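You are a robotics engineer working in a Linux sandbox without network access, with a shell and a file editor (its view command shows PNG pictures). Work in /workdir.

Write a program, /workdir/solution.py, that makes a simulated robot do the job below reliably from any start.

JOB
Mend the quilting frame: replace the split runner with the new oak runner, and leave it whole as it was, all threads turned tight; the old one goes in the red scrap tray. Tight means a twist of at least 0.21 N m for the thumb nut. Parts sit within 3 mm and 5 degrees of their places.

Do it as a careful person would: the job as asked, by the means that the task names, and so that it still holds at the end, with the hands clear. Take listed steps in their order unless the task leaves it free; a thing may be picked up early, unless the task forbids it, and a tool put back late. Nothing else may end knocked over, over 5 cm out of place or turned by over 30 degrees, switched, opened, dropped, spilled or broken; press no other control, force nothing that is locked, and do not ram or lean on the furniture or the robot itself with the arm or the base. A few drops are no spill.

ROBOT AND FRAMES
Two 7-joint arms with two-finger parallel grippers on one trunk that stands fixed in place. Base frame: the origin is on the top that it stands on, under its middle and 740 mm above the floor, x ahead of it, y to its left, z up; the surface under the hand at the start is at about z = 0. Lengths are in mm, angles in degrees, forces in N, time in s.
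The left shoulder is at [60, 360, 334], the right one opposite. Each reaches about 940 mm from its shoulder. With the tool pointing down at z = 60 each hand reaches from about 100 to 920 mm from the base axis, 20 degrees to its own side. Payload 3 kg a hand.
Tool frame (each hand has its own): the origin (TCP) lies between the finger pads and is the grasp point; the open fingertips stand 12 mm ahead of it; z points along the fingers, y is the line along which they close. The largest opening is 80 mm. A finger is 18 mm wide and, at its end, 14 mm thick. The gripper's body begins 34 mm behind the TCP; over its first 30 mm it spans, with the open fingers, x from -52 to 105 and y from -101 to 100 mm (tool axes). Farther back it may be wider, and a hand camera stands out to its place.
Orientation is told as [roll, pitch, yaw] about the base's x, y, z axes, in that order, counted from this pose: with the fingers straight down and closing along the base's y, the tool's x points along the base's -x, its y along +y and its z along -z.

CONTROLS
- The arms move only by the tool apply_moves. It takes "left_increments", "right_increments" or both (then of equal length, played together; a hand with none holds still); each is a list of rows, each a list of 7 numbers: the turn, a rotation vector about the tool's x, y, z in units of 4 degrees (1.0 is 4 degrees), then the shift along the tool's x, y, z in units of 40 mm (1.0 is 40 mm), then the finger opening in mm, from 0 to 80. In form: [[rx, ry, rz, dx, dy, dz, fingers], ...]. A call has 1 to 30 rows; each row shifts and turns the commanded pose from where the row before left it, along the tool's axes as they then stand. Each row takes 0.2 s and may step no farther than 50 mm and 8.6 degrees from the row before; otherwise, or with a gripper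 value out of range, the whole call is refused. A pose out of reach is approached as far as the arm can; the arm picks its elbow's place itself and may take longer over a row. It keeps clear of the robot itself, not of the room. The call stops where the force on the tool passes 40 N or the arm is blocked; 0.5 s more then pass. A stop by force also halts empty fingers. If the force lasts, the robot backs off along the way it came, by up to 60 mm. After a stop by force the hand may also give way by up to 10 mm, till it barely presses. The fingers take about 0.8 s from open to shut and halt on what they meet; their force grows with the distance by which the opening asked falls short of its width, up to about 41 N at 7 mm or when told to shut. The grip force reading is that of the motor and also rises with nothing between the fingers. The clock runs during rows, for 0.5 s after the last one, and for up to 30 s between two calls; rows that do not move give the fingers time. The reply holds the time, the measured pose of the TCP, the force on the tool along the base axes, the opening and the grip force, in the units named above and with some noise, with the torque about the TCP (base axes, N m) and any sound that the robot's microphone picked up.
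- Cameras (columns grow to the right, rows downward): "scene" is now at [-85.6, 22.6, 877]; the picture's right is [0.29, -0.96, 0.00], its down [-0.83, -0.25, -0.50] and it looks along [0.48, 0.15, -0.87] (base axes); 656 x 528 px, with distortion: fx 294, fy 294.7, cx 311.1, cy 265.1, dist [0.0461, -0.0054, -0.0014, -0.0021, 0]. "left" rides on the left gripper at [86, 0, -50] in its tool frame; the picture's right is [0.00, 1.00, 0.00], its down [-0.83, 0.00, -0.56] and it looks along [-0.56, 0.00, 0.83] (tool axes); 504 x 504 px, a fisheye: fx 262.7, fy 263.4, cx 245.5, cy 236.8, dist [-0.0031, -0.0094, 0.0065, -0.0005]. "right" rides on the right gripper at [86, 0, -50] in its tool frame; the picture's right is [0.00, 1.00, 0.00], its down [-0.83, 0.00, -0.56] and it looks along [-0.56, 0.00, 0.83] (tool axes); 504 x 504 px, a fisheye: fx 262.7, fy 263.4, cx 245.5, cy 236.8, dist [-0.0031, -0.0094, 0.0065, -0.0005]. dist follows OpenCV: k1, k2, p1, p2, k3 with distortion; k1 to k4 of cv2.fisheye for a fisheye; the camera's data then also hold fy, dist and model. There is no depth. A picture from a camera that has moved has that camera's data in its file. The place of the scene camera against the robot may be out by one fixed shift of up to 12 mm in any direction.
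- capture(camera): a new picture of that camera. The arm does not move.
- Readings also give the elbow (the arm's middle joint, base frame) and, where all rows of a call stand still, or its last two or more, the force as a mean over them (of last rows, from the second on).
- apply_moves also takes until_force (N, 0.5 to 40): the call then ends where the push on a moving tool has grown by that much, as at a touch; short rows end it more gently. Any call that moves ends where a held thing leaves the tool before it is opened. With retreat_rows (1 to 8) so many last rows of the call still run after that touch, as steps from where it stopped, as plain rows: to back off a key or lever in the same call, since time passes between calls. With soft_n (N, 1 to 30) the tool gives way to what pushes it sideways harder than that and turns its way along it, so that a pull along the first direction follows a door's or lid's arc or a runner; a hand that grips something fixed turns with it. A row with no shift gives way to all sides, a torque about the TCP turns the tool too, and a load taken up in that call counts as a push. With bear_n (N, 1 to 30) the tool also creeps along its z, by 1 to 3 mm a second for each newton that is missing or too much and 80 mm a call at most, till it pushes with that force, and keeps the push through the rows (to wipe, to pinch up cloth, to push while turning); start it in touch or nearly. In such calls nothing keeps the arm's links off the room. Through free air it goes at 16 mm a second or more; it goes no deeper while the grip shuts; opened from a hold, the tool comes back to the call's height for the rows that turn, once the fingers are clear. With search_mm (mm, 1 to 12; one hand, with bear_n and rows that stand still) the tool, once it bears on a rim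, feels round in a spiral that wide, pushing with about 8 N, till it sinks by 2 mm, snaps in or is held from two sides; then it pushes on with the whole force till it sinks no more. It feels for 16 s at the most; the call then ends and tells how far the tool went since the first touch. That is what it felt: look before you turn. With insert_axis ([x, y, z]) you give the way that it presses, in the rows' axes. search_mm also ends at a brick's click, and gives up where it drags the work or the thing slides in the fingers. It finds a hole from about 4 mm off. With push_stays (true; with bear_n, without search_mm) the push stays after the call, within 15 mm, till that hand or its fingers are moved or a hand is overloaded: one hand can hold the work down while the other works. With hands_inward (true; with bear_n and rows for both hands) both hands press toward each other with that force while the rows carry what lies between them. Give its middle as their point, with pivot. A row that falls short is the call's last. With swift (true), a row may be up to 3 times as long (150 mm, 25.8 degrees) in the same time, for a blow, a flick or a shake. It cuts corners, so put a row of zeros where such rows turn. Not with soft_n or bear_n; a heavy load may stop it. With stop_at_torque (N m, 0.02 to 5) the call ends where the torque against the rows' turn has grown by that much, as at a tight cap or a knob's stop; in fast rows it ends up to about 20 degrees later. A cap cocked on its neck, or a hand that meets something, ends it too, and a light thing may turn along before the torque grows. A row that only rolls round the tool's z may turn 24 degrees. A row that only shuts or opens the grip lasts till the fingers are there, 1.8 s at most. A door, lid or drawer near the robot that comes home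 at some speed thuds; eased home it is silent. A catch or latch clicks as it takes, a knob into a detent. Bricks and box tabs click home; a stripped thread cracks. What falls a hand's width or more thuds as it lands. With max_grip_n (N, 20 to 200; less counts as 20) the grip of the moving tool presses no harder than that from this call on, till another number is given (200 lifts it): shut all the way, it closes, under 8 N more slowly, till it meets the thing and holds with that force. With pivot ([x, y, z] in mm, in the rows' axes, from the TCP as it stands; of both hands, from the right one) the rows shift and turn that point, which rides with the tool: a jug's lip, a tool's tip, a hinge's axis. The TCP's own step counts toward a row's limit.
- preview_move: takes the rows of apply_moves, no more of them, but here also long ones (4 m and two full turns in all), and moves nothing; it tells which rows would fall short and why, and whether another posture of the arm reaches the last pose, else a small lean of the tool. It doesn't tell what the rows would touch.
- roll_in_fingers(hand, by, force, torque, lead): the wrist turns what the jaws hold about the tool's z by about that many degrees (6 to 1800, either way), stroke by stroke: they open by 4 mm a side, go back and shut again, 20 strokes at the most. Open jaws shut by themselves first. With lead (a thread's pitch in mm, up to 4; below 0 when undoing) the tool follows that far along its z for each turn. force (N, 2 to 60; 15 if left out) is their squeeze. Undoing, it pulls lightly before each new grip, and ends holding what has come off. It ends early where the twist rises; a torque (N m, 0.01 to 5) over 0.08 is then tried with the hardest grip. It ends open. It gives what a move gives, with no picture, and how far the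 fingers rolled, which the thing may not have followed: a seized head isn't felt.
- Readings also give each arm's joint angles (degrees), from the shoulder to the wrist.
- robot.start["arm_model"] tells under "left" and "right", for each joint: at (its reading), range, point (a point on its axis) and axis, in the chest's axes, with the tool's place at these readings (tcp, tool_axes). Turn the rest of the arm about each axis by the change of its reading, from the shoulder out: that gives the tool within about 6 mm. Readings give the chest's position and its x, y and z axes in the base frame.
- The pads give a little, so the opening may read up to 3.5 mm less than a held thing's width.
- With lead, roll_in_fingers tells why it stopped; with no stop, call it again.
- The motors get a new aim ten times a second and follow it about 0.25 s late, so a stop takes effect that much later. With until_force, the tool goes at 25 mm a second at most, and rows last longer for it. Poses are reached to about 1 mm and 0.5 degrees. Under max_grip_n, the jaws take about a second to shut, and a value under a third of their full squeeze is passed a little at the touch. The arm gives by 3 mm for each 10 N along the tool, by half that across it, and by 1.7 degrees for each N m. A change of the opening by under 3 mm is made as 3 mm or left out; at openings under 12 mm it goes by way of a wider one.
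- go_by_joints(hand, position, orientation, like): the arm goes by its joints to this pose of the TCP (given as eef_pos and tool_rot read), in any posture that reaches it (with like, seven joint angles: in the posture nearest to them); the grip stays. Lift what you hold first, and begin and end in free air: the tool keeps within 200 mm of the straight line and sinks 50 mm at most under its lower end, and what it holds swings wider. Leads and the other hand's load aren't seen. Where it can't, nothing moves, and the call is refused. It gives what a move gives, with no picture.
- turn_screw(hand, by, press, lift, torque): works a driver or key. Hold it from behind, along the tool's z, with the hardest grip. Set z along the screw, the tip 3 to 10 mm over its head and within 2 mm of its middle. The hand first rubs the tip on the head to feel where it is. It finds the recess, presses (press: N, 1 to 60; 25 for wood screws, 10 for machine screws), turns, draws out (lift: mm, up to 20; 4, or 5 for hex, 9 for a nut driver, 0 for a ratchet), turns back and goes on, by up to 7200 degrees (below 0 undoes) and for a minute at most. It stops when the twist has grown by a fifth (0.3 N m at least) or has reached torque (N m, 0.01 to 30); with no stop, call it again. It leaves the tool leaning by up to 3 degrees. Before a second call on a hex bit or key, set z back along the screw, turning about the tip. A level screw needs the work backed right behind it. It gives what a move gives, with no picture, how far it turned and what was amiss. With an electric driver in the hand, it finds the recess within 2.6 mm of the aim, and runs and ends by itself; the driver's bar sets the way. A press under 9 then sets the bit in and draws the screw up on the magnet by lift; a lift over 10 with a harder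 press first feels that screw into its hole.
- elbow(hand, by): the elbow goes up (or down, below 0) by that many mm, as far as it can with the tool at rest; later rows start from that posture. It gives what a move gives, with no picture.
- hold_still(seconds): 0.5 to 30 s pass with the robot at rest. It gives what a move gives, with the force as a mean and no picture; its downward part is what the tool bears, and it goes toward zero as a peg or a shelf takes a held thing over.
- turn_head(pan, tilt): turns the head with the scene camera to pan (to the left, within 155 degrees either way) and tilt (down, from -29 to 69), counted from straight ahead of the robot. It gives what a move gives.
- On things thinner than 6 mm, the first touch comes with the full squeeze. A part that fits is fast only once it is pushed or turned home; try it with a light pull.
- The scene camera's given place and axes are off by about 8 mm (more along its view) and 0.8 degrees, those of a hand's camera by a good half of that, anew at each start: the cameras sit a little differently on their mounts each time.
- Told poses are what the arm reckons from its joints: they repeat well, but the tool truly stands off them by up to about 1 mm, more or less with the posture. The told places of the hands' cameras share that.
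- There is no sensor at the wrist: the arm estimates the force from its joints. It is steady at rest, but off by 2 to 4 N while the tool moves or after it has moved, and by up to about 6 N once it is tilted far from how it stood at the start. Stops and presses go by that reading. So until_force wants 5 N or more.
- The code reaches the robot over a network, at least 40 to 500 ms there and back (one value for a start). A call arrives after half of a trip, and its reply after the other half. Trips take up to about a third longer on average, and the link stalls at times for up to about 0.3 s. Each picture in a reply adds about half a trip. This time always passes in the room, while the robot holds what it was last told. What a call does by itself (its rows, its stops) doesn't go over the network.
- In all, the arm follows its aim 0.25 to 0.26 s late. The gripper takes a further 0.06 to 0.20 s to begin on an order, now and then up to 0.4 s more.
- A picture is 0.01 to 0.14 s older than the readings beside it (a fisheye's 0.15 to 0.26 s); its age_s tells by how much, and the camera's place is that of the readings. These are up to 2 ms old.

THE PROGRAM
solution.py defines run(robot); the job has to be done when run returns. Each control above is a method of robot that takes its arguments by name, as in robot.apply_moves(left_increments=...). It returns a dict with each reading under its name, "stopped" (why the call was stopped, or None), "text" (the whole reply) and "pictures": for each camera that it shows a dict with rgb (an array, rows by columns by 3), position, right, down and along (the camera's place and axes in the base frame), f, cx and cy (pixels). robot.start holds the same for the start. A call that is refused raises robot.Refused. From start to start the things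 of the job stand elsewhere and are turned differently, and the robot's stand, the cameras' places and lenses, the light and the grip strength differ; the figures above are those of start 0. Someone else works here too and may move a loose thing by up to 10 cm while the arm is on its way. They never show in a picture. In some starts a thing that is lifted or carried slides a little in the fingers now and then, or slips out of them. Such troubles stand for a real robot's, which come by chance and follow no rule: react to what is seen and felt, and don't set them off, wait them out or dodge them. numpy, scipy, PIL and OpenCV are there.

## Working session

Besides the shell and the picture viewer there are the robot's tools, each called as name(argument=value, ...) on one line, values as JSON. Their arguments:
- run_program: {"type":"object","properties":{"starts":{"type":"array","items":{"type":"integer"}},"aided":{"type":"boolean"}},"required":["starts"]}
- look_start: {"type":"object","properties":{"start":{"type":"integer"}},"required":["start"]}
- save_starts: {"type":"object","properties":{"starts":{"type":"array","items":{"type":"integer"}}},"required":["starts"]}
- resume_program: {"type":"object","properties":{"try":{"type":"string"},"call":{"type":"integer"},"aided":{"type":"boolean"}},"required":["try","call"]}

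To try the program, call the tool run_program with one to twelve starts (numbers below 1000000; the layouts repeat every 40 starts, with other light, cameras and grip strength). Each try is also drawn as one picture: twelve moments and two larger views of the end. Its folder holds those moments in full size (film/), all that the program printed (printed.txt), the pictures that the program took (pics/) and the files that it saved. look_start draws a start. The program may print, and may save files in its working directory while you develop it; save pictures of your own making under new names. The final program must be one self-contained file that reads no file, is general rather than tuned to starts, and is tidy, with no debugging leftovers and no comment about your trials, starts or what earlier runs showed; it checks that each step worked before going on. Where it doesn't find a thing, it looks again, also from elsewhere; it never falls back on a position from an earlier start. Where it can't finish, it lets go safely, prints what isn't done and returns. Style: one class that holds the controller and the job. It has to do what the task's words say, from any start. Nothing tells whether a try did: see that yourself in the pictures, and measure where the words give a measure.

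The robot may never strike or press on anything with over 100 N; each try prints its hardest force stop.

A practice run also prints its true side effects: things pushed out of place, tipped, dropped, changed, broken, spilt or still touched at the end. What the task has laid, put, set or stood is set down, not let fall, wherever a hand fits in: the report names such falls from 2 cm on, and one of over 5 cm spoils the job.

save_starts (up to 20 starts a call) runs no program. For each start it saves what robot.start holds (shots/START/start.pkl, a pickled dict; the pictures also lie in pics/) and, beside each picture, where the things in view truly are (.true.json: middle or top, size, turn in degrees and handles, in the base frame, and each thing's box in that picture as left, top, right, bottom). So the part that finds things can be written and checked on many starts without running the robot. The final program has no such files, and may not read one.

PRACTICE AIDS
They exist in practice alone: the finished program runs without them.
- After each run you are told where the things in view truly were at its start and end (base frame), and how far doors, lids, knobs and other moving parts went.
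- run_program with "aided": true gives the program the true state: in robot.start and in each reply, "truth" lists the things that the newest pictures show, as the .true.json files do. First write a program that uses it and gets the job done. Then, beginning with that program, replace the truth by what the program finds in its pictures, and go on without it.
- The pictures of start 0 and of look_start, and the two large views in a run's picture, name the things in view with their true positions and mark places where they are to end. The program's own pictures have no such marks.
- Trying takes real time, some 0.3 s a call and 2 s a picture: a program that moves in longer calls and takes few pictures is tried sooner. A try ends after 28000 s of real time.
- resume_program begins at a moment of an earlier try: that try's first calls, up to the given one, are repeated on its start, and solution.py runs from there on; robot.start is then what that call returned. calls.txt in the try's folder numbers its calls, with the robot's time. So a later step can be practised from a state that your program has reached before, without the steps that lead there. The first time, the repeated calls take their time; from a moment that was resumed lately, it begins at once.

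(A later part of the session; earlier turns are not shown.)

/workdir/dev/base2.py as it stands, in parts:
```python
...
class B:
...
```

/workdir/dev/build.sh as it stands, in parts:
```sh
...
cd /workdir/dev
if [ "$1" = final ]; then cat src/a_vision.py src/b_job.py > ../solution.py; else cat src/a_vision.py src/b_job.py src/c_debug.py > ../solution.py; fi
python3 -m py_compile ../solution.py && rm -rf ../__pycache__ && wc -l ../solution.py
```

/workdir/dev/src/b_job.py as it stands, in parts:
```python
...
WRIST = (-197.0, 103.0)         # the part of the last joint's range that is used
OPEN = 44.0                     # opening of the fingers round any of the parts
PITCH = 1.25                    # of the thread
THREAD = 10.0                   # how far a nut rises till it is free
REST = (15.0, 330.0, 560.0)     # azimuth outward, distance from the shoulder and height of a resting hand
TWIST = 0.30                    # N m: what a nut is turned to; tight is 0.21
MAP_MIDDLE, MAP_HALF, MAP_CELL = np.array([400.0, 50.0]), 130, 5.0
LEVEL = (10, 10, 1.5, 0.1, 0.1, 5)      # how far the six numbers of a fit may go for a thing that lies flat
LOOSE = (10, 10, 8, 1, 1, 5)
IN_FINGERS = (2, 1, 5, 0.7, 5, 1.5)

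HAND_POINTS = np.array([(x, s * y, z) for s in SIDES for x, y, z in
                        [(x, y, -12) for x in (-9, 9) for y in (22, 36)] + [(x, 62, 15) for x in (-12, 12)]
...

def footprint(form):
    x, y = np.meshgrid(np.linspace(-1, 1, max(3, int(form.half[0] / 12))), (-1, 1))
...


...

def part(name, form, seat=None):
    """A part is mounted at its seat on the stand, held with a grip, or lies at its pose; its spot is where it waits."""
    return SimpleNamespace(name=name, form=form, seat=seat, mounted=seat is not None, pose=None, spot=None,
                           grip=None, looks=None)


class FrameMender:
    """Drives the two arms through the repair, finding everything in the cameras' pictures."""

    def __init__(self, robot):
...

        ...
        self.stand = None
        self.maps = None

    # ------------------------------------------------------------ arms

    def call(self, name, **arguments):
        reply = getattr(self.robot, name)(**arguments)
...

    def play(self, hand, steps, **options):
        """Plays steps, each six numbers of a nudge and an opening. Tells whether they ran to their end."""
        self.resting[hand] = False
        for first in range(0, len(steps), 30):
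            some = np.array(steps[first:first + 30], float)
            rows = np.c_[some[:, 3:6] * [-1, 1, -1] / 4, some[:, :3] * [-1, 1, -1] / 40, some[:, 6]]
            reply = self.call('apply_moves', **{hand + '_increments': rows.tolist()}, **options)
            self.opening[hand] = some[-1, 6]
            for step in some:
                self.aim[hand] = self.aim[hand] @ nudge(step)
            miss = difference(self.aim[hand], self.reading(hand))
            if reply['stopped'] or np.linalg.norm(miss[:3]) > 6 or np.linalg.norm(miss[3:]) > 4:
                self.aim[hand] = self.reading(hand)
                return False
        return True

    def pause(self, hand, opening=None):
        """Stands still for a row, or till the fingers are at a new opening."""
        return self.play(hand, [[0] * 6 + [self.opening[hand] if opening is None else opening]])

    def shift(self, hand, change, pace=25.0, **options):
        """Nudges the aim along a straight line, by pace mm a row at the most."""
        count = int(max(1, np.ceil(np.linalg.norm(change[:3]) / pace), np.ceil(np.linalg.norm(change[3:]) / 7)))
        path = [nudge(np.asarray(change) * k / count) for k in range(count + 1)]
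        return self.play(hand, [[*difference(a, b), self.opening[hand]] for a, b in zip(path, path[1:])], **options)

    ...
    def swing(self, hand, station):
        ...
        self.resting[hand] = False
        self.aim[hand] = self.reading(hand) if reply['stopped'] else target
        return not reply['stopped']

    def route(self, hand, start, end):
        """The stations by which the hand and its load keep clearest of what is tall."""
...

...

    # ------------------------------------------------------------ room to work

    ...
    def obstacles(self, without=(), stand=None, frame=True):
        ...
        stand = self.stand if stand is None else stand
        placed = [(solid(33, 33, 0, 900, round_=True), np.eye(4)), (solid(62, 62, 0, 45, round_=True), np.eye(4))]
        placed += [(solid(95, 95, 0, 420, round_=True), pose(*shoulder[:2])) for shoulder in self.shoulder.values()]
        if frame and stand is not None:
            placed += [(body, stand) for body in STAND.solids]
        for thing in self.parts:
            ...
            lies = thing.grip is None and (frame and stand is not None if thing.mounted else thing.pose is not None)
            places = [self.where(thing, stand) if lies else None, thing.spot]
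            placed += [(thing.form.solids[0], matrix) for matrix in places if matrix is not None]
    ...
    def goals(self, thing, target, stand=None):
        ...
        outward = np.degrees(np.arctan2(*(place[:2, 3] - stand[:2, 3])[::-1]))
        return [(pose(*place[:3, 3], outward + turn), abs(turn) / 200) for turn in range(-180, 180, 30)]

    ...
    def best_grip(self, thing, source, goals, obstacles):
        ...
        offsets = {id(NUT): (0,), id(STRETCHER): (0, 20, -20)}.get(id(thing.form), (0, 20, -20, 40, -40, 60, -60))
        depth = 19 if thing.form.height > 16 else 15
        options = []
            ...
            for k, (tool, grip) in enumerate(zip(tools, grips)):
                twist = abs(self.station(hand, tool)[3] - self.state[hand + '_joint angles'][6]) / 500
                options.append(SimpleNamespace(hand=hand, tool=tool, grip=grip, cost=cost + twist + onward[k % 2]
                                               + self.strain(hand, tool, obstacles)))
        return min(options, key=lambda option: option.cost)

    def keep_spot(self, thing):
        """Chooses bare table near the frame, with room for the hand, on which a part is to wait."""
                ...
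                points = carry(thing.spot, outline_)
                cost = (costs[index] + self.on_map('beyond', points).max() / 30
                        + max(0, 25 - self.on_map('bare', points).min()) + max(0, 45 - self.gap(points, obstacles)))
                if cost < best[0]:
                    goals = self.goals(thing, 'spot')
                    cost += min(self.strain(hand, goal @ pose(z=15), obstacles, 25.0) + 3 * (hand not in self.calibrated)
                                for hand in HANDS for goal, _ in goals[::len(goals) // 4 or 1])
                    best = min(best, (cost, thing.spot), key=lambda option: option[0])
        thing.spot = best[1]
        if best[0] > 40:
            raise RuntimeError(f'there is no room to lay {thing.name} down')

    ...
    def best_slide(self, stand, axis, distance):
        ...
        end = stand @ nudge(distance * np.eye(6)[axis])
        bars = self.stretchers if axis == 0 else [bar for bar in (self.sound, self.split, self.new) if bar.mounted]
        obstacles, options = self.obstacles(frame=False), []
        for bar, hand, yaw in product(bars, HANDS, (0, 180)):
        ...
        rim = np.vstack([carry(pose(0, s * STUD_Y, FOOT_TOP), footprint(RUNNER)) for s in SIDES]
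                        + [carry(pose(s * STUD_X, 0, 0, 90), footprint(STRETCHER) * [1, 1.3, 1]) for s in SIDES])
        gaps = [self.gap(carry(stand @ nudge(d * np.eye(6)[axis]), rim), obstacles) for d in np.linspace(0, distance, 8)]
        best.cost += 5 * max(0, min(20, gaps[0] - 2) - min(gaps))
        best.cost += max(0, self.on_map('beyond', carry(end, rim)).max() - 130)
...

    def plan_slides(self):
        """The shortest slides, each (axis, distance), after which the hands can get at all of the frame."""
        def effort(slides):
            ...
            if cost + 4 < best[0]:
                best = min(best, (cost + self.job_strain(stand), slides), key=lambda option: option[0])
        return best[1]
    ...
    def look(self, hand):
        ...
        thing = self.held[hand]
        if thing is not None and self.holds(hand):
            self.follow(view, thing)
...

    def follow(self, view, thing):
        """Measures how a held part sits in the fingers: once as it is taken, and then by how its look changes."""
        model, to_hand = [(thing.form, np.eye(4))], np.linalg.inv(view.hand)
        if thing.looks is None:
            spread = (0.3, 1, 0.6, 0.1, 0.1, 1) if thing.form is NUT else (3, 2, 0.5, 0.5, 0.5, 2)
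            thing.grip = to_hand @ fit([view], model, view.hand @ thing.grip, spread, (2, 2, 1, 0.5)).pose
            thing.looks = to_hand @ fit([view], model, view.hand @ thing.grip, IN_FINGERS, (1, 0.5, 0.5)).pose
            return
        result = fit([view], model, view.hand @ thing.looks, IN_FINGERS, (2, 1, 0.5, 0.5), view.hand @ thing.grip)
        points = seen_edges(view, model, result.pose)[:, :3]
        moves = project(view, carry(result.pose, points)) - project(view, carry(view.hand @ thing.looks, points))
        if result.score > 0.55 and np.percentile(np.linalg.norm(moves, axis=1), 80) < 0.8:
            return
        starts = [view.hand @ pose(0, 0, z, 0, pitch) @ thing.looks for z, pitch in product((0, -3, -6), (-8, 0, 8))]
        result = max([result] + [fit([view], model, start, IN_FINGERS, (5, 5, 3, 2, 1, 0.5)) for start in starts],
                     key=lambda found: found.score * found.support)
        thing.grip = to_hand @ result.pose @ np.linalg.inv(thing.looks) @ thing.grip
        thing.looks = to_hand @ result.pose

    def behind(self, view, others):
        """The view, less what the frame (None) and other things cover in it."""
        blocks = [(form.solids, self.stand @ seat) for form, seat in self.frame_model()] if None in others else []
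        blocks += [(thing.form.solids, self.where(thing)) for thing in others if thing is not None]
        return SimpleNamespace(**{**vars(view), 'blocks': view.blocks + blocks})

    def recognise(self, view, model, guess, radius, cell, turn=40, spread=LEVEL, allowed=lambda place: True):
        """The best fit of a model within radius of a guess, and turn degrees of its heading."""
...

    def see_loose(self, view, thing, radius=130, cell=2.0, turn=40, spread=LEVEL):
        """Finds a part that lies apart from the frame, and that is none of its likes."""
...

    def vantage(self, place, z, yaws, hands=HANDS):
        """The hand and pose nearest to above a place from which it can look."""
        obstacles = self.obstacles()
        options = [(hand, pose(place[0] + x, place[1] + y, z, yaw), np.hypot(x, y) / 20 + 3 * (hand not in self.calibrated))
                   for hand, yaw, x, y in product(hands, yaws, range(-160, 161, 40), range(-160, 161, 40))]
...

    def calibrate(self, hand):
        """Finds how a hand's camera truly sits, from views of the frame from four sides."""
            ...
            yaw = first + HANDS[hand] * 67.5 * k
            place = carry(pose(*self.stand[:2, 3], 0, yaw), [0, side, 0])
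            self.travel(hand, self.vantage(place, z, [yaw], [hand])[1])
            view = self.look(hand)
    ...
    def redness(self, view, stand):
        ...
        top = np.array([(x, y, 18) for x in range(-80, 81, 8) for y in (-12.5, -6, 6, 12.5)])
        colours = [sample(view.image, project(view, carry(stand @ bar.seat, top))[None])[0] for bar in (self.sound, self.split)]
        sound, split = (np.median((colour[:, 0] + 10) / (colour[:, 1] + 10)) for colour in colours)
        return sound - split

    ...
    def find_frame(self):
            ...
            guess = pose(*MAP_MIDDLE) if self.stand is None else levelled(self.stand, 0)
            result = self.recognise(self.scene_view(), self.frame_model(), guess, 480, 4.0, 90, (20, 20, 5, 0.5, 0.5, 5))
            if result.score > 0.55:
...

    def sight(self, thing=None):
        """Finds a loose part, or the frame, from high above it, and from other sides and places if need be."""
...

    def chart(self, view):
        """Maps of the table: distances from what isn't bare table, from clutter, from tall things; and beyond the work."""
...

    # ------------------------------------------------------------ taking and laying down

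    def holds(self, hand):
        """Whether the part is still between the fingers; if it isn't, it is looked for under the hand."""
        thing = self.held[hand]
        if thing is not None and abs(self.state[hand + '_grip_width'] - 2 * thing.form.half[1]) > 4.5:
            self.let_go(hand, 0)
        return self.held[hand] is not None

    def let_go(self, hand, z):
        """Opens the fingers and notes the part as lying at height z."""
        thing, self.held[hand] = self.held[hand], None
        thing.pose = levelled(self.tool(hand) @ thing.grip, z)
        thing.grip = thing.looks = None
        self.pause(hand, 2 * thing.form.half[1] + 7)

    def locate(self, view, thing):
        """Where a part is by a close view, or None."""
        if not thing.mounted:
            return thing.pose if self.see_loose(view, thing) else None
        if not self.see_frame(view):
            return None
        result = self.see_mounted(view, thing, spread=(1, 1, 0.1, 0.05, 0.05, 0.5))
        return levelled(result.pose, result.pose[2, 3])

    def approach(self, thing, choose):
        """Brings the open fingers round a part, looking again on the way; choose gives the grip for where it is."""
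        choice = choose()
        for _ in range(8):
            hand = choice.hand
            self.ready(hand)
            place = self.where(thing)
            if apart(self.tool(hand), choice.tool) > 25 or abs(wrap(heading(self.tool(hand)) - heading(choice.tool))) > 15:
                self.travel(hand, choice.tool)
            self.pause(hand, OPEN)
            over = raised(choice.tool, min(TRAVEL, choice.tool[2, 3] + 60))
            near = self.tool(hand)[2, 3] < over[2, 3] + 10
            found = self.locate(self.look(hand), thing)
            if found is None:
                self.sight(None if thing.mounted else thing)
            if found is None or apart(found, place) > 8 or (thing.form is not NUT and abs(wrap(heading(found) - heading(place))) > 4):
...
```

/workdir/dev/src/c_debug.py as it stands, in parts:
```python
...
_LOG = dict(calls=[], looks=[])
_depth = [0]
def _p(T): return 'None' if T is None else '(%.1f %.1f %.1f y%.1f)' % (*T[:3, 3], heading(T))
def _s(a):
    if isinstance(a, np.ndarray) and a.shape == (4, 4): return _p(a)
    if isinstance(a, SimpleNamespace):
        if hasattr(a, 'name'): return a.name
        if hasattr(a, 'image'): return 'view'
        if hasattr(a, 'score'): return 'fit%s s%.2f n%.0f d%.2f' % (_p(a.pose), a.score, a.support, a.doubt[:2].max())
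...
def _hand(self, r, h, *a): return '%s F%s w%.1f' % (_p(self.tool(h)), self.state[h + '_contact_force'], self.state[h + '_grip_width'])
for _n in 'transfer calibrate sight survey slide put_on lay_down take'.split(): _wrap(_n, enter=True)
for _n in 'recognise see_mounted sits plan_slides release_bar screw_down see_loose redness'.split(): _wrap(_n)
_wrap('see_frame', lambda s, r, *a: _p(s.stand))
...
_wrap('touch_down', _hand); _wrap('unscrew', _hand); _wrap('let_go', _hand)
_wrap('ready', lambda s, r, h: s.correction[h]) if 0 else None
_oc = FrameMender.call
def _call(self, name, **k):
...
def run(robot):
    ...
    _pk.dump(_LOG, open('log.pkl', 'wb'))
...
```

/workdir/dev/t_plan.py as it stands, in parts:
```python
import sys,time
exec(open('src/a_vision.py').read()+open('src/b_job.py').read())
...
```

View /workdir/dev/out.png

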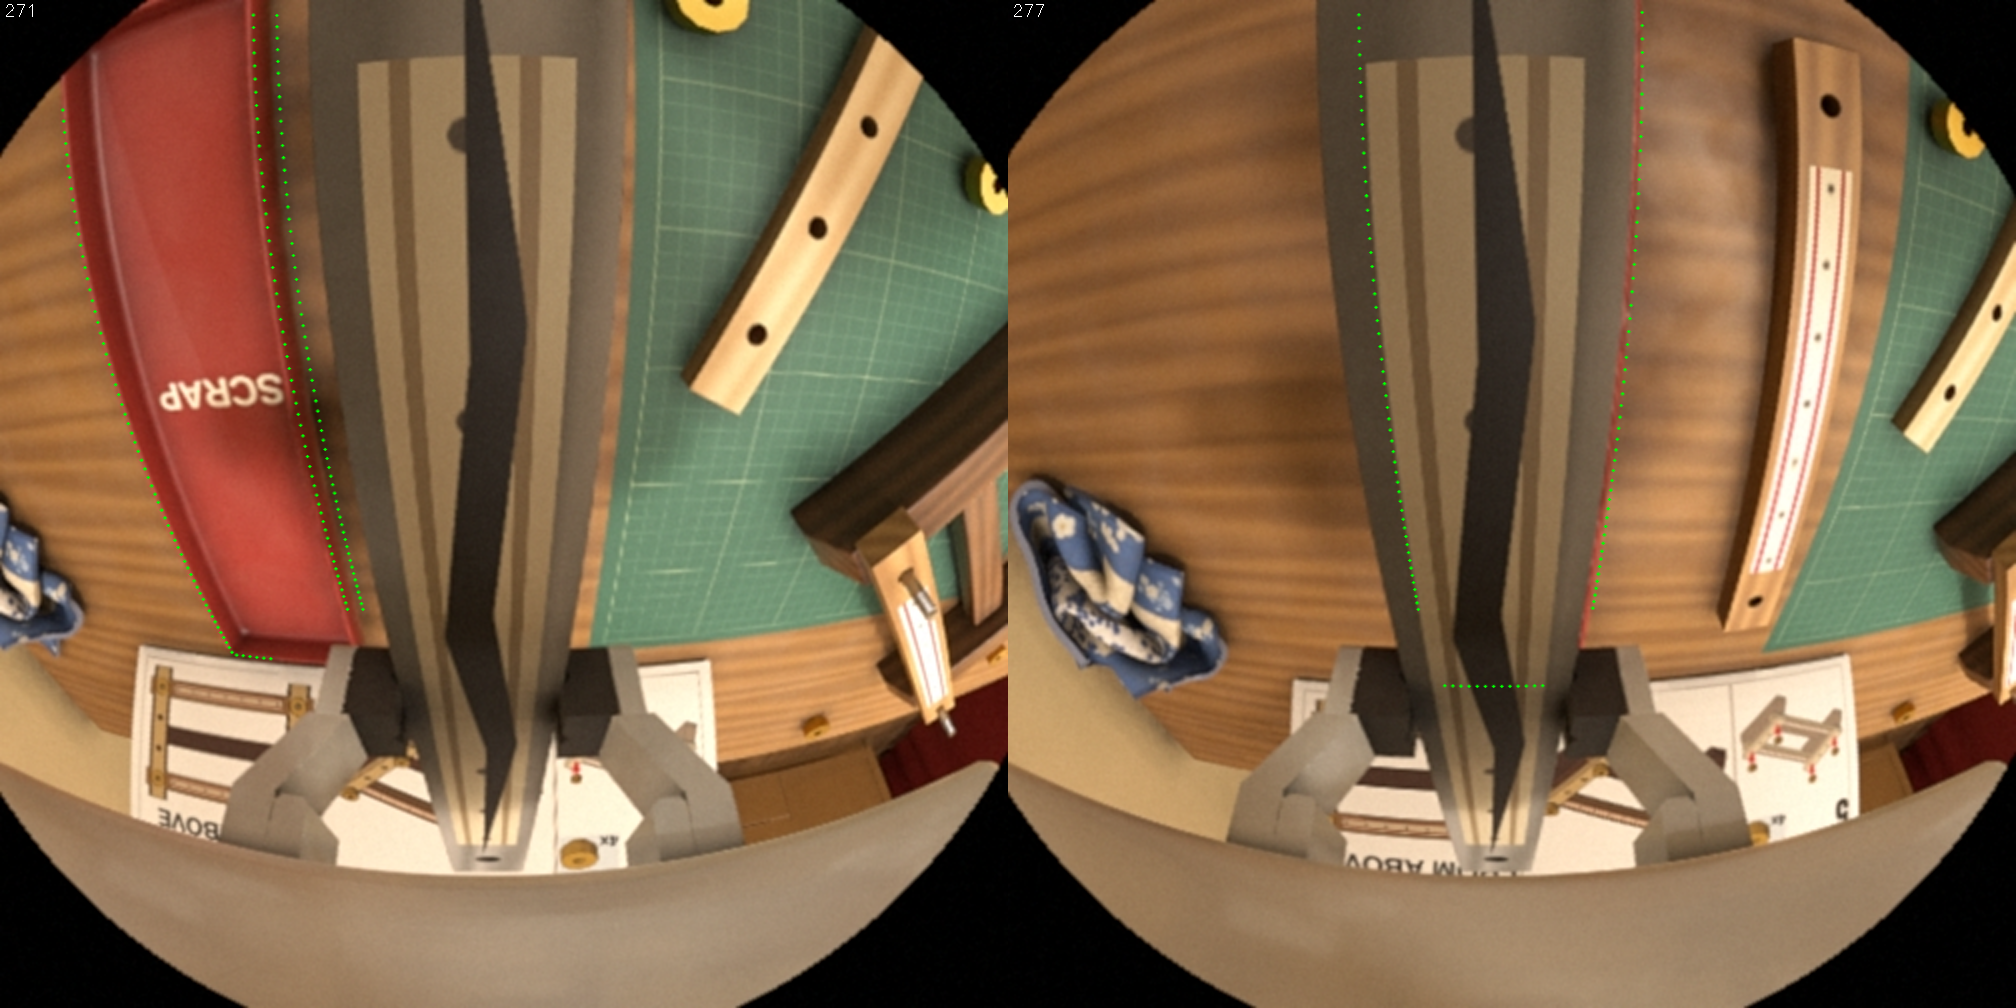

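```bash
cd /workdir/dev; cat > t2.py <<'E'
from rp import *
for name,n,h in (('008_start41',235,'right'),('008_start41',288,'left'),('009_start44',109,'right'),('009_start47',45,'right'),('009_start51',178,'right')):
    R=Run(name)
    for k in (n-1,n,n+1):
        c=R.calls[k-1]; d=c[2]
        print(name,k,c[0],d.get('time_s'),d.get(h+'_eef_pos'),d.get(h+'_grip_width'),d.get(h+'_grasp_force'),(d.get('stopped') or '')[:40])
# torque steadiness over finger-only calls
ds=[]
for name in ('009_start42','009_start53','009_start40'):
    R=Run(name); prev=None
    for c in R.calls:
        for h in HANDS:
            rows=c[1].get(h+'_increments')
            if rows and prev is not None and np.abs(np.array(rows)[:,:6]).max()==0 and abs(c[2][h+'_grip_width']-prev[h+'_grip_width'])>3:
                ds.append(c[2][h+'_ft_torque'][2]-prev[h+'_ft_torque'][2])
        prev=c[2] if 'right_ft_torque' in c[2] else prev
print(np.round(ds,2), np.std(ds))
R=Run('009_start51'); ims=[]
for n in (185,190,193):
    m,v=R.mender(n); ims.append(label(draw(v,[],1),n))
sheet(ims,3)
E
python3 t2.py
```

```text
008_start41 234 apply_moves 559.6 [240.1, -87.0, 117.1] 27.2 37.7 
008_start41 235 apply_moves 560.7 [239.8, -87.4, 150.6] 0.0 30.0 stopped in row 2 (right hand): the held 
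008_start41 236 apply_moves 562.0 [239.9, -87.3, 150.5] 40.1 0.1 
008_start41 287 capture None None None None 
008_start41 288 apply_moves 618.6 [279.7, -228.5, 97.1] 0.0 26.3 stopped in row 6 (left hand): the held t
008_start41 289 apply_moves 619.8 [279.5, -228.2, 149.8] 0.0 27.0 
009_start44 108 apply_moves 277.3 [406.4, 7.2, 150.2] 27.1 42.8 
009_start44 109 go_by_joints 282.5 [475.0, -75.6, 149.6] 0.0 34.1 stopped (right hand): the held thing lef
009_start44 110 apply_moves 283.4 [475.2, -75.4, 149.4] 0.0 33.2 
009_start47 44 apply_moves 137.5 [484.7, 97.6, 150.5] 26.4 36.4 
009_start47 45 go_by_joints 143.4 [639.2, 131.3, 147.1] 0.0 29.0 stopped (right hand): the held thing lef
009_start47 46 apply_moves 144.4 [639.3, 131.1, 147.1] 0.0 29.5 
009_start51 177 apply_moves 501.2 [150.2, -18.3, 121.4] 26.5 42.8 
009_start51 178 apply_moves 502.4 [150.5, -18.0, 150.0] 0.0 33.3 stopped in row 2 (right hand): the held 
009_start51 179 apply_moves 503.8 [150.6, -17.9, 149.9] 33.9 0.1 
[-0.02 -0.02 -0.04 -0.01 -0.01  0.14  0.01  0.02 -0.08 -0.06  0.05  0.01 -0.08  0.02  0.14  0.   -0.08 -0.01  0.05  0.12  0.02 -0.06  0.07  0.07  0.04  0.56 -0.54  0.17 -0.02 -0.02  0.   -0.16  0.01
  0.1  -0.01  0.1   0.16  0.01 -0.15  0.02  0.12  0.    0.    0.01  0.   -0.08 -0.13  0.    0.09 -0.11 -0.01 -0.03 -0.04 -0.06  0.   -0.08 -0.06  0.01  0.02 -0.01  0.02  0.01 -0.02 -0.03 -0.18 -0.57
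 -0.07 -0.1   0.02  0.01  0.01  0.03 -0.1   0.01  0.   -0.01 -0.05  0.    0.    0.    0.   -0.02  0.   -0.04] 0.12367025133701166
```

View /workdir/dev/out.png

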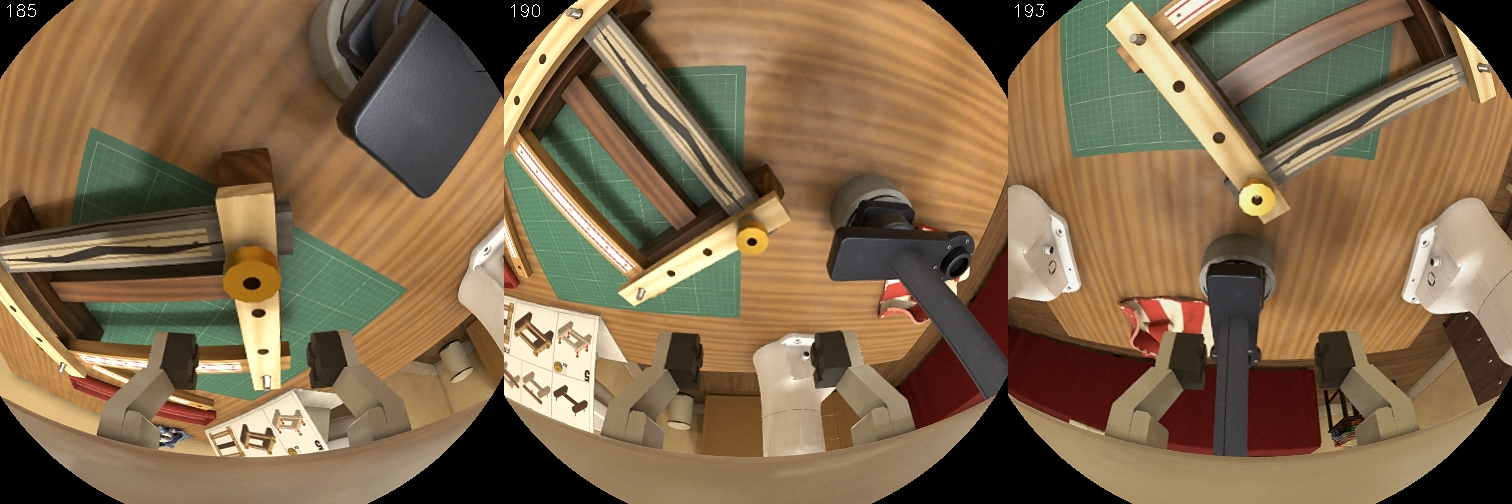

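```bash
cd /workdir/dev; cat > t2.py <<'E'
from rp import *
from scipy.optimize import least_squares
R=Run('009_start51'); V=[R.mender(n)[1] for n in (185,190,193)]
for px in ([(338,120),(332,228),(257,277)],[(430,198),(325,280),(202,275)],[(338,120),(332,228),(202,275)],[(430,198),(325,280),(257,277)]):
    r=least_squares(lambda p: np.concatenate([project(v,p[None])[0]-q for v,q in zip(V,px)]),[40,0,100.]); print(r.x,np.abs(r.fun).max())
import glob,os
A=[];B=[]
for d in sorted(glob.glob('/workdir/runs/009*'))[:8]:
    R=Run(os.path.basename(d)); prev=None; prevstill=False
    for c in R.calls:
        if c[0]=='capture': continue
        still=False
        for h in HANDS:
            rows=c[1].get(h+'_increments')
            if rows and np.abs(np.array(rows)[:,:6]).max()==0:
                still=True
                if prev is not None: (A if prevstill else B).append(c[2][h+'_ft_torque'][2]-prev[h+'_ft_torque'][2])
        prev=c[2]; prevstill=still
print('still->still',len(A),np.std(A),np.percentile(np.abs(A),[50,80,90,95])); print('move->still',len(B),np.std(B),np.percentile(np.abs(B),[50,80,90,95]))
E
python3 t2.py
```

```text
[ 71.64 -28.72 100.24] 6.294827748272894
[ 71.03  24.21 107.21] 2.626153892404062
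[63.15 -4.55 60.76] 30.031703275836605
[ 75.42  -7.64 135.06] 24.727086100811107
still->still 122 0.05603368856529733 [0.01 0.02 0.03 0.07]
move->still 463 0.048669989441341883 [0.01 0.04 0.07 0.09]
```

```bash
cd /workdir/dev; cp -r src src_v2; cat > edit1.py <<'E'
import re
s = open('src/b_job.py').read()
def rep(old, new, count=1):
    global s
    assert s.count(old) >= 1, old
    assert count != 1 or s.count(old) == 1, ('many', old)
    s = s.replace(old, new)
def cut(start, end, new):
    global s
    a = s.index(start); b = s.index(end, a)
    s = s[:a] + new + s[b:]

cut("OPEN = 44.0", "MAP_MIDDLE, MAP_HALF", '''REST = (15.0, 330.0, 560.0)     # azimuth outward, distance from the shoulder and height of a resting hand
OPEN, AJAR = 44.0, 38.0         # openings of the fingers: to come down round a part, and to turn past a nut
PITCH = 1.25                    # of the thread
THREAD_TOP = 89.7               # height of a nut's underside where it leaves the thread
STROKE = 300.0                  # of the wrist
TIGHT = 0.26                    # N m: the twist that a nut has to be seen to hold; 0.21 is asked for
SQUEEZE, FULL = 32.0, 200.0     # N: grips; the lesser slips over a tight nut before the frame would turn
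''')
cut("IN_FINGERS = ", "def footprint", '''FLAT = (10, 10, 0.1, 0.1, 0.1, 5)
FAR = (20, 20, 5, 0.5, 0.5, 5)
FALLEN = (10, 10, 10, 6, 10, 5)
IN_FINGERS = (2, 1, 5, 0.7, 5, 1.5)

HAND_POINTS = np.array([(x, s * y, z) for s in SIDES for xs, ys, z in
                        [((-9, 9), (22, 36), -12), ((-12, 12), (62,), 15), ((-35, -12, 12, 35), (101,), 34),
                         ((-40, 45), (30, 55, 80), 34), ((-60, -80, -105), (35,), 34), ((52, -105), (10,), 34),
                         ((0,), (70,), 34)] for x in xs for y in ys], float)


''')
cut("def part(name", "class FrameMender", '''def part(name, form, seat=None):
    """A part is mounted at its seat on the stand, is held with a grip, or lies at its pose; it waits on its spot."""
    return SimpleNamespace(name=name, form=form, seat=seat, mounted=seat is not None, pose=None, spot=None,
                           grip=None, looks=None, first_looks=None, lost=False, fallen=False)


''')
rep('''        self.maps = None

''', '''        self.maps = None
        self.slid = []
        self.shunned = []

''')
rep('''    def play(self, hand, steps, **options):''', '''    def check_hold(self, hand):
        """Raises if a held part is no longer between the fingers."""
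        thing = self.held[hand]
        if thing is not None and abs(self.state[hand + '_grip_width'] - 2 * thing.form.half[1]) > 4.5:
            self.let_go(hand, 0)
            thing.lost = True
            raise RuntimeError(f'{thing.name} slipped out of the fingers')

    def play(self, hand, steps, **options):''')
cut("        for first in range(0, len(steps), 30):", "    def shift(", '''        for first in range(0, len(steps), 30):
            some = np.array(steps[first:first + 30], float)
            rows = np.c_[some[:, 3:6] * [-1, 1, -1] / 4, some[:, :3] * [-1, 1, -1] / 40, some[:, 6]]
            reply = self.call('apply_moves', **{hand + '_increments': rows.tolist()}, **options)
            self.opening[hand] = some[-1, 6]
            for step in some:
                self.aim[hand] = self.aim[hand] @ nudge(step)
            miss = difference(self.aim[hand], self.reading(hand))
            stopped = reply['stopped'] or np.linalg.norm(miss[:3]) > 6 or np.linalg.norm(miss[3:]) > 4
            if stopped:
                self.aim[hand] = self.reading(hand)
            self.check_hold(hand)
            if stopped:
                return False
        return True

    def pause(self, hand, opening=None, **options):
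        """Stands still for a row, or till the fingers are at a new opening."""
        return self.play(hand, [[0] * 6 + [self.opening[hand] if opening is None else opening]], **options)

''')
rep('''        self.aim[hand] = self.reading(hand) if reply['stopped'] else target
''', '''        self.aim[hand] = self.reading(hand) if reply['stopped'] else target
        self.check_hold(hand)
''')
cut("    def route(self", "    # ------------------------------------------------------------ room to work", '''    def route(self, hand, start, end, detour):
        """The stations by which the hand and its load keep clearest of what is tall; a detour goes higher."""
        obstacles, thing = self.obstacles(), self.held[hand]
        load = np.empty((0, 3)) if thing is None else carry(thing.grip, footprint(thing.form))

        def cost(stations):
            legs = [np.linspace(a, b, 12) for a, b in zip([start, *stations], stations)]
            tools = [self.at_station(hand, station) for station in np.vstack(legs)]
            gaps = [self.gap(carry(tool, np.vstack([HAND_POINTS, load])), obstacles) for tool in tools]
            return np.maximum(0, 25 - np.array(gaps)).sum() + 5 * len(stations)

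        routes = [] if detour else [[end]]
        for share, radius in product((0, 0.5, 1), (420, 560) if detour else (None, 420, 560)):
            hub = start + share * (end - start)
            hub[1:3] = radius or hub[1], hub[2] + 60 * detour
            routes.append([np.r_[hub[:3], start[3]], np.r_[hub[:3], end[3]], end])
        return min(routes, key=cost)

    def lift(self, hand):
        height = self.tool(hand)[2, 3]
        return height > TRAVEL - 5 or self.rise(hand, TRAVEL - height)

    def go(self, hand, end):
        """Lifts a hand and brings it to a station, by another way if the first fails."""
        for detour in range(3):
            self.lift(hand)
            start = self.station(hand, self.tool(hand))
            if all(self.swing(hand, station) for station in self.route(hand, start, end, detour)):
                return
        raise RuntimeError(f'the {hand} arm found no way')

    def travel(self, hand, target):
        """Brings a hand over the things on the table to a level pose that is no lower than TRAVEL."""
        for other in HANDS:
            if other != hand:
                self.rest(other)
        self.lift(hand)
        target = levelled(target, max(TRAVEL, target[2, 3]))
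        start, end = self.station(hand, self.tool(hand)), self.station(hand, target)
        near = np.linalg.norm(target[:3, 3] - self.tool(hand)[:3, 3]) < 100 and abs(end[3] - start[3]) < 30
        if not (near and self.glide(hand, target)):
            self.go(hand, end)

    def rest(self, hand):
        """Puts an arm up and to its own side, out of the other's way and of the scene camera's view."""
        if not self.resting[hand]:
            self.go(hand, np.array([-HANDS[hand] * REST[0], *REST[1:], 0.0]))
            self.resting[hand] = True

''')
rep("(solid(62, 62, 0, 45, round_=True), np.eye(4))]", "(solid(76, 76, 0, 108, round_=True), np.eye(4))]")
rep('''        if frame and stand is not None:
            placed +=''', '''        placed += self.shunned
        if frame and stand is not None:
            placed +=''')
rep('''            places = [self.where(thing, stand) if lies else None, thing.spot]''',
    '''            places = [self.where(thing, stand) if lies and not thing.lost else None, thing.spot]''')
cut("        return [(pose(*place[:3, 3], outward", "        depth = 19", '''        return [(pose(*place[:3, 3], outward + turn), abs(turn) / 100 * (target == 'seat'))
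                for turn in range(-180, 180, 30)]

    def wrist_way(self, hand, tool):
        return abs(self.station(hand, tool)[3] - self.state[hand + '_joint angles'][6])

    def best_goal(self, hand, grip, goals, obstacles):
        """The cost of the goal that a hand best brings a part to, and that goal."""
        hold = np.linalg.inv(grip)
        return min(((cost + self.strain(hand, goal @ hold, obstacles) + self.wrist_way(hand, goal @ hold) / 500, goal)
                    for goal, cost in goals), key=lambda option: option[0])

    def best_grip(self, thing, source, goals, obstacles):
        """The hand and grip with which a part is best taken at source and brought to one of the goals."""
        offsets = [offset for offset in (0, 20, -20, 40, -40, 60, -60)
                   if offset == 0 or abs(offset) <= thing.form.half[0] - 90]
''')
rep('''                twist = abs(self.station(hand, tool)[3] - self.state[hand + '_joint angles'][6]) / 500
                options.append(SimpleNamespace(hand=hand, tool=tool, grip=grip, cost=cost + twist + onward[k % 2]
                                               + self.strain(hand, tool, obstacles)))
''', '''                own = self.strain(hand, tool, obstacles) + self.wrist_way(hand, tool) / 500
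                options.append(SimpleNamespace(hand=hand, tool=tool, grip=grip, cost=cost + own + onward[k % 2]))
''')
rep('''                cost = (costs[index] + self.on_map('beyond', points).max() / 30
''', '''                beyond = self.on_map('beyond', points).max()
                cost = (costs[index] + beyond / 30 + max(0, beyond - 80) / 3
''')
rep('''                    cost += min(self.strain(hand, goal @ pose(z=15), obstacles, 25.0) + 3 * (hand not in self.calibrated)
                                for hand in HANDS for goal, _ in goals[::len(goals) // 4 or 1])''',
'''                    cost += min(self.strain(hand, goal @ pose(z=15), obstacles, 25.0)
                                + 3 * (hand not in self.calibrated)
                                for hand in hands for goal, _ in goals[::len(goals) // 4 or 1])''')
rep("def keep_spot(self, thing):", "def keep_spot(self, thing, hands=HANDS):")
rep('''        if best[0] > 40:
''', '''        if best[0] > 50:
''')
cut("        bars = self.stretchers if axis == 0", "        obstacles, options = self.obstacles(frame=False)", '''        bars = self.stretchers if axis == 0 else (self.sound, self.split, self.new)
        bars = [bar for bar in bars if bar.mounted]
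        if not bars:
            return SimpleNamespace(cost=np.inf)
''')
rep('''                        + [carry(pose(s * STUD_X, 0, 0, 90), footprint(STRETCHER) * [1, 1.3, 1]) for s in SIDES])
        gaps = [self.gap(carry(stand @ nudge(d * np.eye(6)[axis]), rim), obstacles) for d in np.linspace(0, distance, 8)]
''', '''                        + [carry(pose(x, 0, 0, yaw), footprint(STRETCHER) * [1, 1.3, 1])
                           for x, yaw in ((-STUD_X, 90), (0, 0), (STUD_X, 90))])
        gaps = [self.gap(carry(stand @ nudge(way * np.eye(6)[axis]), rim), obstacles)
                for way in np.linspace(0, distance, 8)]
''')
rep('''    def plan_slides(self):
        """The shortest slides, each (axis, distance), after which the hands can get at all of the frame."""''',
'''    def plan_slides(self, strain):
        """The shortest slides of the frame, each (axis, distance), that leave little strain for where it then stands."""''')
rep("cost + self.job_strain(stand), slides", "cost + strain(stand), slides")

# ---- seeing
rep("        if thing is not None and self.holds(hand):", "        if thing is not None:")
cut("    def follow(self", "    def recognise(", '''    def follow(self, view, thing):
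        """Measures how a held part sits in the fingers: once as it is taken, and then by how its look changes."""
        model, to_hand = [(thing.form, np.eye(4))], np.linalg.inv(view.hand)
        if thing.looks is None:
            spread = (0.3, 1, 0.6, 0.1, 0.1, 1) if thing.form is NUT else (3, 2, 0.5, 0.5, 0.5, 2)
            thing.grip = to_hand @ fit([view], model, view.hand @ thing.grip, spread, (2, 2, 1, 0.5)).pose
            thing.looks = to_hand @ fit([view], model, view.hand @ thing.grip, IN_FINGERS, (1, 0.5, 0.5)).pose
            thing.first_looks = thing.looks
            return
        before, prior = view.hand @ thing.looks, view.hand @ thing.first_looks
        result = fit([view], model, before, IN_FINGERS, (2, 1, 0.5, 0.5), prior)
        points = seen_edges(view, model, result.pose)[:, :3]
        moves = project(view, carry(result.pose, points)) - project(view, carry(before, points))
        if result.score > 0.55 and np.percentile(np.linalg.norm(moves, axis=1), 80) < 0.8:
            return
        starts = [view.hand @ pose(0, 0, z, 0, pitch) @ thing.looks for z, pitch in product((0, -3, -6), (-8, 0, 8))]
        results = [fit([view], model, start, IN_FINGERS, (5, 5, 3, 2, 1, 0.5), prior) for start in starts]
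        looks = to_hand @ max([result] + results, key=lambda found: found.score * found.support).pose
        thing.grip, thing.looks = looks @ np.linalg.inv(thing.looks) @ thing.grip, looks

    def behind(self, view, model):
        """The view, less what these parts of the frame cover in it."""
        blocks = [(form.solids, self.stand @ seat) for form, seat in model]
        return SimpleNamespace(**{**vars(view), 'blocks': view.blocks + blocks})

''')
cut("    def see_loose(self", "    def vantage(", '''    def unclaimed(self, thing, place):
        """Whether a place is none at which another part of the same size is known to be."""
        likes = [other for other in self.parts if other is not thing and other.grip is None and not other.lost
                 and np.array_equal(other.form.half, thing.form.half) and self.where(other) is not None]
        return all(np.any(np.abs(difference(self.where(other), place)[:3]) > thing.form.half * [1.5, 1.5, 1.2])
                   for other in likes)

    def is_red(self, view, place):
        """Whether it is red inside the rim of a tray at this place."""
        edges = moved(place, seen_edges(view, [(TRAY, np.eye(4))], place))
        inside = (edges[:, :3] + 12 * edges[:, 6:9])[edges[:, 2] > place[2, 3] + 10]
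        colours = sample(view.image, project(view, inside)[None])[0] if len(inside) else np.zeros((1, 3))
        return np.mean(colours[:, 0] > 1.8 * colours[:, 1]) > 0.6

    def see_loose(self, view, thing, radius=130, turn=40):
        """Finds a part that is neither mounted nor held."""
        def allowed(place):
            return self.is_red(view, place) if thing is self.tray else self.unclaimed(thing, place)

        view, far = self.behind(view, self.frame_model()), not hasattr(view, 'hand')
        cell, spread = (4.0, FAR) if far else (2.0, FLAT if thing is self.tray else LEVEL)
        guess = thing.pose if thing.fallen else levelled(thing.pose, 0)
        result = self.recognise(view, [(thing.form, np.eye(4))], guess, radius, cell, 0 if thing.form is NUT else turn,
                                spread, allowed)
        if (result.score < (0.62 if far or thing is self.tray else 0.7) or result.doubt[:2].max() > 0.8 * cell
                or result.support < (16 if thing.form is NUT else 30) or not allowed(result.pose)):
            return False
        thing.pose = result.pose if thing.fallen else levelled(result.pose, 0 if far else result.pose[2, 3])
        return True

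    def see_mounted(self, view, thing, spread=(1, 1, 3, 2, 2, 0.5)):
        """The fit of one part on the frame, by itself."""
        others = [(other.form, other.seat) for other in self.parts if other.mounted and other is not thing]
        return fit([self.behind(view, others)], [(thing.form, np.eye(4))], self.where(thing), spread, (2, 2, 1, 1))

    def sits(self, view, thing):
        """Whether a part is seen at its seat."""
        result = self.see_mounted(view, thing)
        error = difference(self.where(thing), result.pose)
        return (result.score > 0.5 and np.linalg.norm(error[:3]) < 2.5
                and (thing.form is NUT or np.abs(error[3:]).max() < 2))

    def studs(self, view):
        """The stand's pose by the studs and the nuts on them, for the bars have play."""
        fast = [(form, seat) for form, seat in self.frame_model() if form is STAND or form is NUT]
        bars = [(form, seat) for form, seat in self.frame_model() if form is not STAND and form is not NUT]
        result = fit([self.behind(view, bars)], fast, self.stand, (0.4, 0.4, 0.1, 0.01, 0.01, 0.15), (1, 0.7, 0.7))
        return levelled(result.pose, self.stand[2, 3])

''')
cut("        obstacles = self.obstacles()\n        options = [(hand, pose(place[0]", "    def calibrate(", '''        obstacles, shifts = self.obstacles(), range(-160, 161, 40)
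        options = [(np.hypot(x, y) / 20 + 3 * (hand not in self.calibrated), hand, pose(*place + [x, y], z, yaw))
                   for hand, yaw, x, y in product(hands, yaws, shifts, shifts)]
        return min(options, key=lambda option: option[0] + self.strain(*option[1:], obstacles, 20.0))[1:]

''')
rep("[0, side, 0])\n", "[0, side, 0])[:2]\n")
rep('''        colours = [sample(view.image, project(view, carry(stand @ bar.seat, top))[None])[0] for bar in (self.sound, self.split)]
''', '''        colours = [sample(view.image, project(view, carry(stand @ bar.seat, top))[None])[0]
                   for bar in (self.sound, self.split)]
''')
rep("guess, 480, 4.0, 90, (20, 20, 5, 0.5, 0.5, 5))", "guess, 480, 4.0, 90, FAR)")
cut("    def sight(self", "    def chart(", '''    def overlook(self, place, z, yaws):
        """A view from above a place."""
        hand, tool = self.vantage(place, z, yaws)
        self.ready(hand)
        self.travel(hand, tool)
        return self.look(hand)

    def sight(self, thing=None):
        """Finds a loose part, or the frame, from high above it, and from other sides and places if need be."""
        for attempt, shift in enumerate([(0, 0), (0, 0), (200, 0), (0, 200), (0, -200), (-200, 0), (0, 0)]):
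            if attempt == 6:
                if thing is None:
                    self.find_frame()
                else:
                    self.see_loose(self.scene_view(), thing, 480, 90)
            place = self.stand if thing is None else thing.pose
            view = self.overlook(place[:2, 3] + shift, 240, heading(place) + 90 * attempt + np.array([0, 180]))
            if self.see_frame(view, 250) if thing is None else self.see_loose(view, thing, 280, 90):
                return view
        raise RuntimeError(f'{"the frame" if thing is None else thing.name} was not found')

    def find_lost(self, thing):
        """Finds a part that has slipped out, at whatever height it has come to rest, by views from two sides."""
        model, nut = [(thing.form, np.eye(4))], thing.form is NUT
        yaws = [0] if nut else heading(thing.pose) + np.arange(-90, 90, 250 / thing.form.half[0])
        for attempt, shift in enumerate([(0, 0), (0, 0), (200, 0), (0, 200), (0, -200), (-200, 0)]):
            middle, views = thing.pose[:2, 3] + shift, []
            for side in (0, 90):
                views.append(self.overlook(middle, 220, heading(thing.pose) + 45 * attempt + side + np.array([0, 180])))
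                self.see_frame(views[-1], 30)
            views = [self.behind(view, self.frame_model()) for view in views]
            results = []
            for view, z in product(views, (0, 14, 28, 42, 55, 68, 82, 94)):
                for start in search(view, model, np.r_[middle, z], 170, yaws, 2.5, 5 if nut else 2):
                    start = fit([view], model, start, FALLEN, (4, 3, 2)).pose
                    results.append(fit(views, model, start, FALLEN, (5, 4, 2, 1, 1)))
            results = [found for found in results if found.pose[2, 3] > -4 and self.unclaimed(thing, found.pose)]
            best = max(results, key=lambda found: found.score ** 2 * found.support, default=None)
            if best is not None and best.score > 0.65 and best.support > (24 if nut else 60):
                thing.pose, thing.lost = best.pose, False
                thing.fallen = best.pose[2, 3] > 2.5
                return
        raise RuntimeError(f'{thing.name} was not found again')

    def survey(self):
        """Takes stock with the scene camera: the new runner, the tray, and where the table is bare."""
        view, model = self.scene_view(), self.frame_model()
        found = self.recognise(view, model, self.stand, 130, 4.0, spread=FAR)
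        if apart(found.pose, self.stand) < 45 and not self.correction['scene'].any():
            matches = [match(view, model, found.pose, 4)]
            matches[0].window = 4 * matches[0].window
            self.correction['scene'] = solve(matches, self.stand, self.stand, [0.1] * 6, np.zeros(6)).correction
            view.camera = view.told @ nudge(self.correction['scene'])
        elif apart(found.pose, self.stand) > 20 and found.score > 0.55:
            self.stand = levelled(found.pose, 0)
        for thing in (self.tray, self.new):
            thing.pose = pose(*MAP_MIDDLE) if thing.pose is None else thing.pose
            if not self.see_loose(view, thing, 480, 90):
                self.sight(thing)
        maps = self.chart(view)
        if self.maps is not None:
            maps.beyond = self.maps.beyond
        self.maps = maps

''')
a = s.index("    # ------------------------------------------------------------ taking and laying down")
s = s[:a] + '''    # ------------------------------------------------------------ taking and laying down

    def let_go(self, hand, z):
        """Opens the fingers and notes the part as lying at height z."""
        thing, self.held[hand] = self.held[hand], None
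        thing.pose = levelled(self.tool(hand) @ thing.grip, z)
        thing.grip = thing.looks = None
        self.pause(hand, 2 * thing.form.half[1] + 7)

    def locate(self, view, thing):
        """Where a part is by a close view, or None."""
        if not thing.mounted:
            return thing.pose if self.see_loose(view, thing) else None
        if not self.see_frame(view):
            return None
        result = self.see_mounted(view, thing, (1, 1, 0.1, 0.05, 0.05, 0.5))
        return levelled(result.pose, result.pose[2, 3])

    def approach(self, thing, choose):
        """Brings the open fingers round a part, looking again on the way; choose gives the grip for where it is."""
        choice = choose()
        for _ in range(8):
            hand = choice.hand
            self.ready(hand)
            place, tool = self.where(thing), self.tool(hand)
            if apart(tool, choice.tool) > 25 or abs(wrap(heading(tool) - heading(choice.tool))) > 15:
                self.travel(hand, choice.tool)
            self.pause(hand, OPEN)
            over = choice.tool[2, 3] + (50 if choice.tool[2, 3] > 90 else 60)
            near = self.tool(hand)[2, 3] < over + 10
            found = self.locate(self.look(hand), thing)
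            if found is None and thing.fallen:
                self.find_lost(thing)
            elif found is None:
                self.sight(None if thing.mounted else thing)
            if found is None or apart(found, place) > 8 or (
                    thing.form is not NUT and abs(wrap(heading(found) - heading(place))) > 4):
                self.lift(hand)
                choice = choose()
                continue
            if thing.form is NUT:
                found = pose(*found[:3, 3], heading(choice.tool))
            choice.tool, choice.found = found @ np.linalg.inv(choice.grip), found
            if not near:
                self.glide(hand, raised(choice.tool, over))
                continue
            self.settle(hand, raised(choice.tool, found[2, 3] + thing.form.height + 17))
            if self.touch_down(hand, choice.tool[2, 3], 8.0) < choice.tool[2, 3] + 2:
                return choice
            self.lift(hand)
        raise RuntimeError(f'the fingers could not be brought round {thing.name}')

    def take(self, thing, target):
        """Picks a part up, off the frame or the table, for a target. Gives the hand that holds it."""
        def choose(stand=None):
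            obstacles = self.obstacles([thing, self.tray] if target == 'tray' else [thing], stand)
            return self.best_grip(thing, self.where(thing), self.goals(thing, target, stand), obstacles)

        if thing.lost:
            self.find_lost(thing)
            if not thing.fallen and choose().cost > 25:
                self.make_room(lambda stand: choose(stand).cost)
        if target == 'spot':
            self.check_spot(thing)
        choice = self.approach(thing, choose)
        hand = choice.hand
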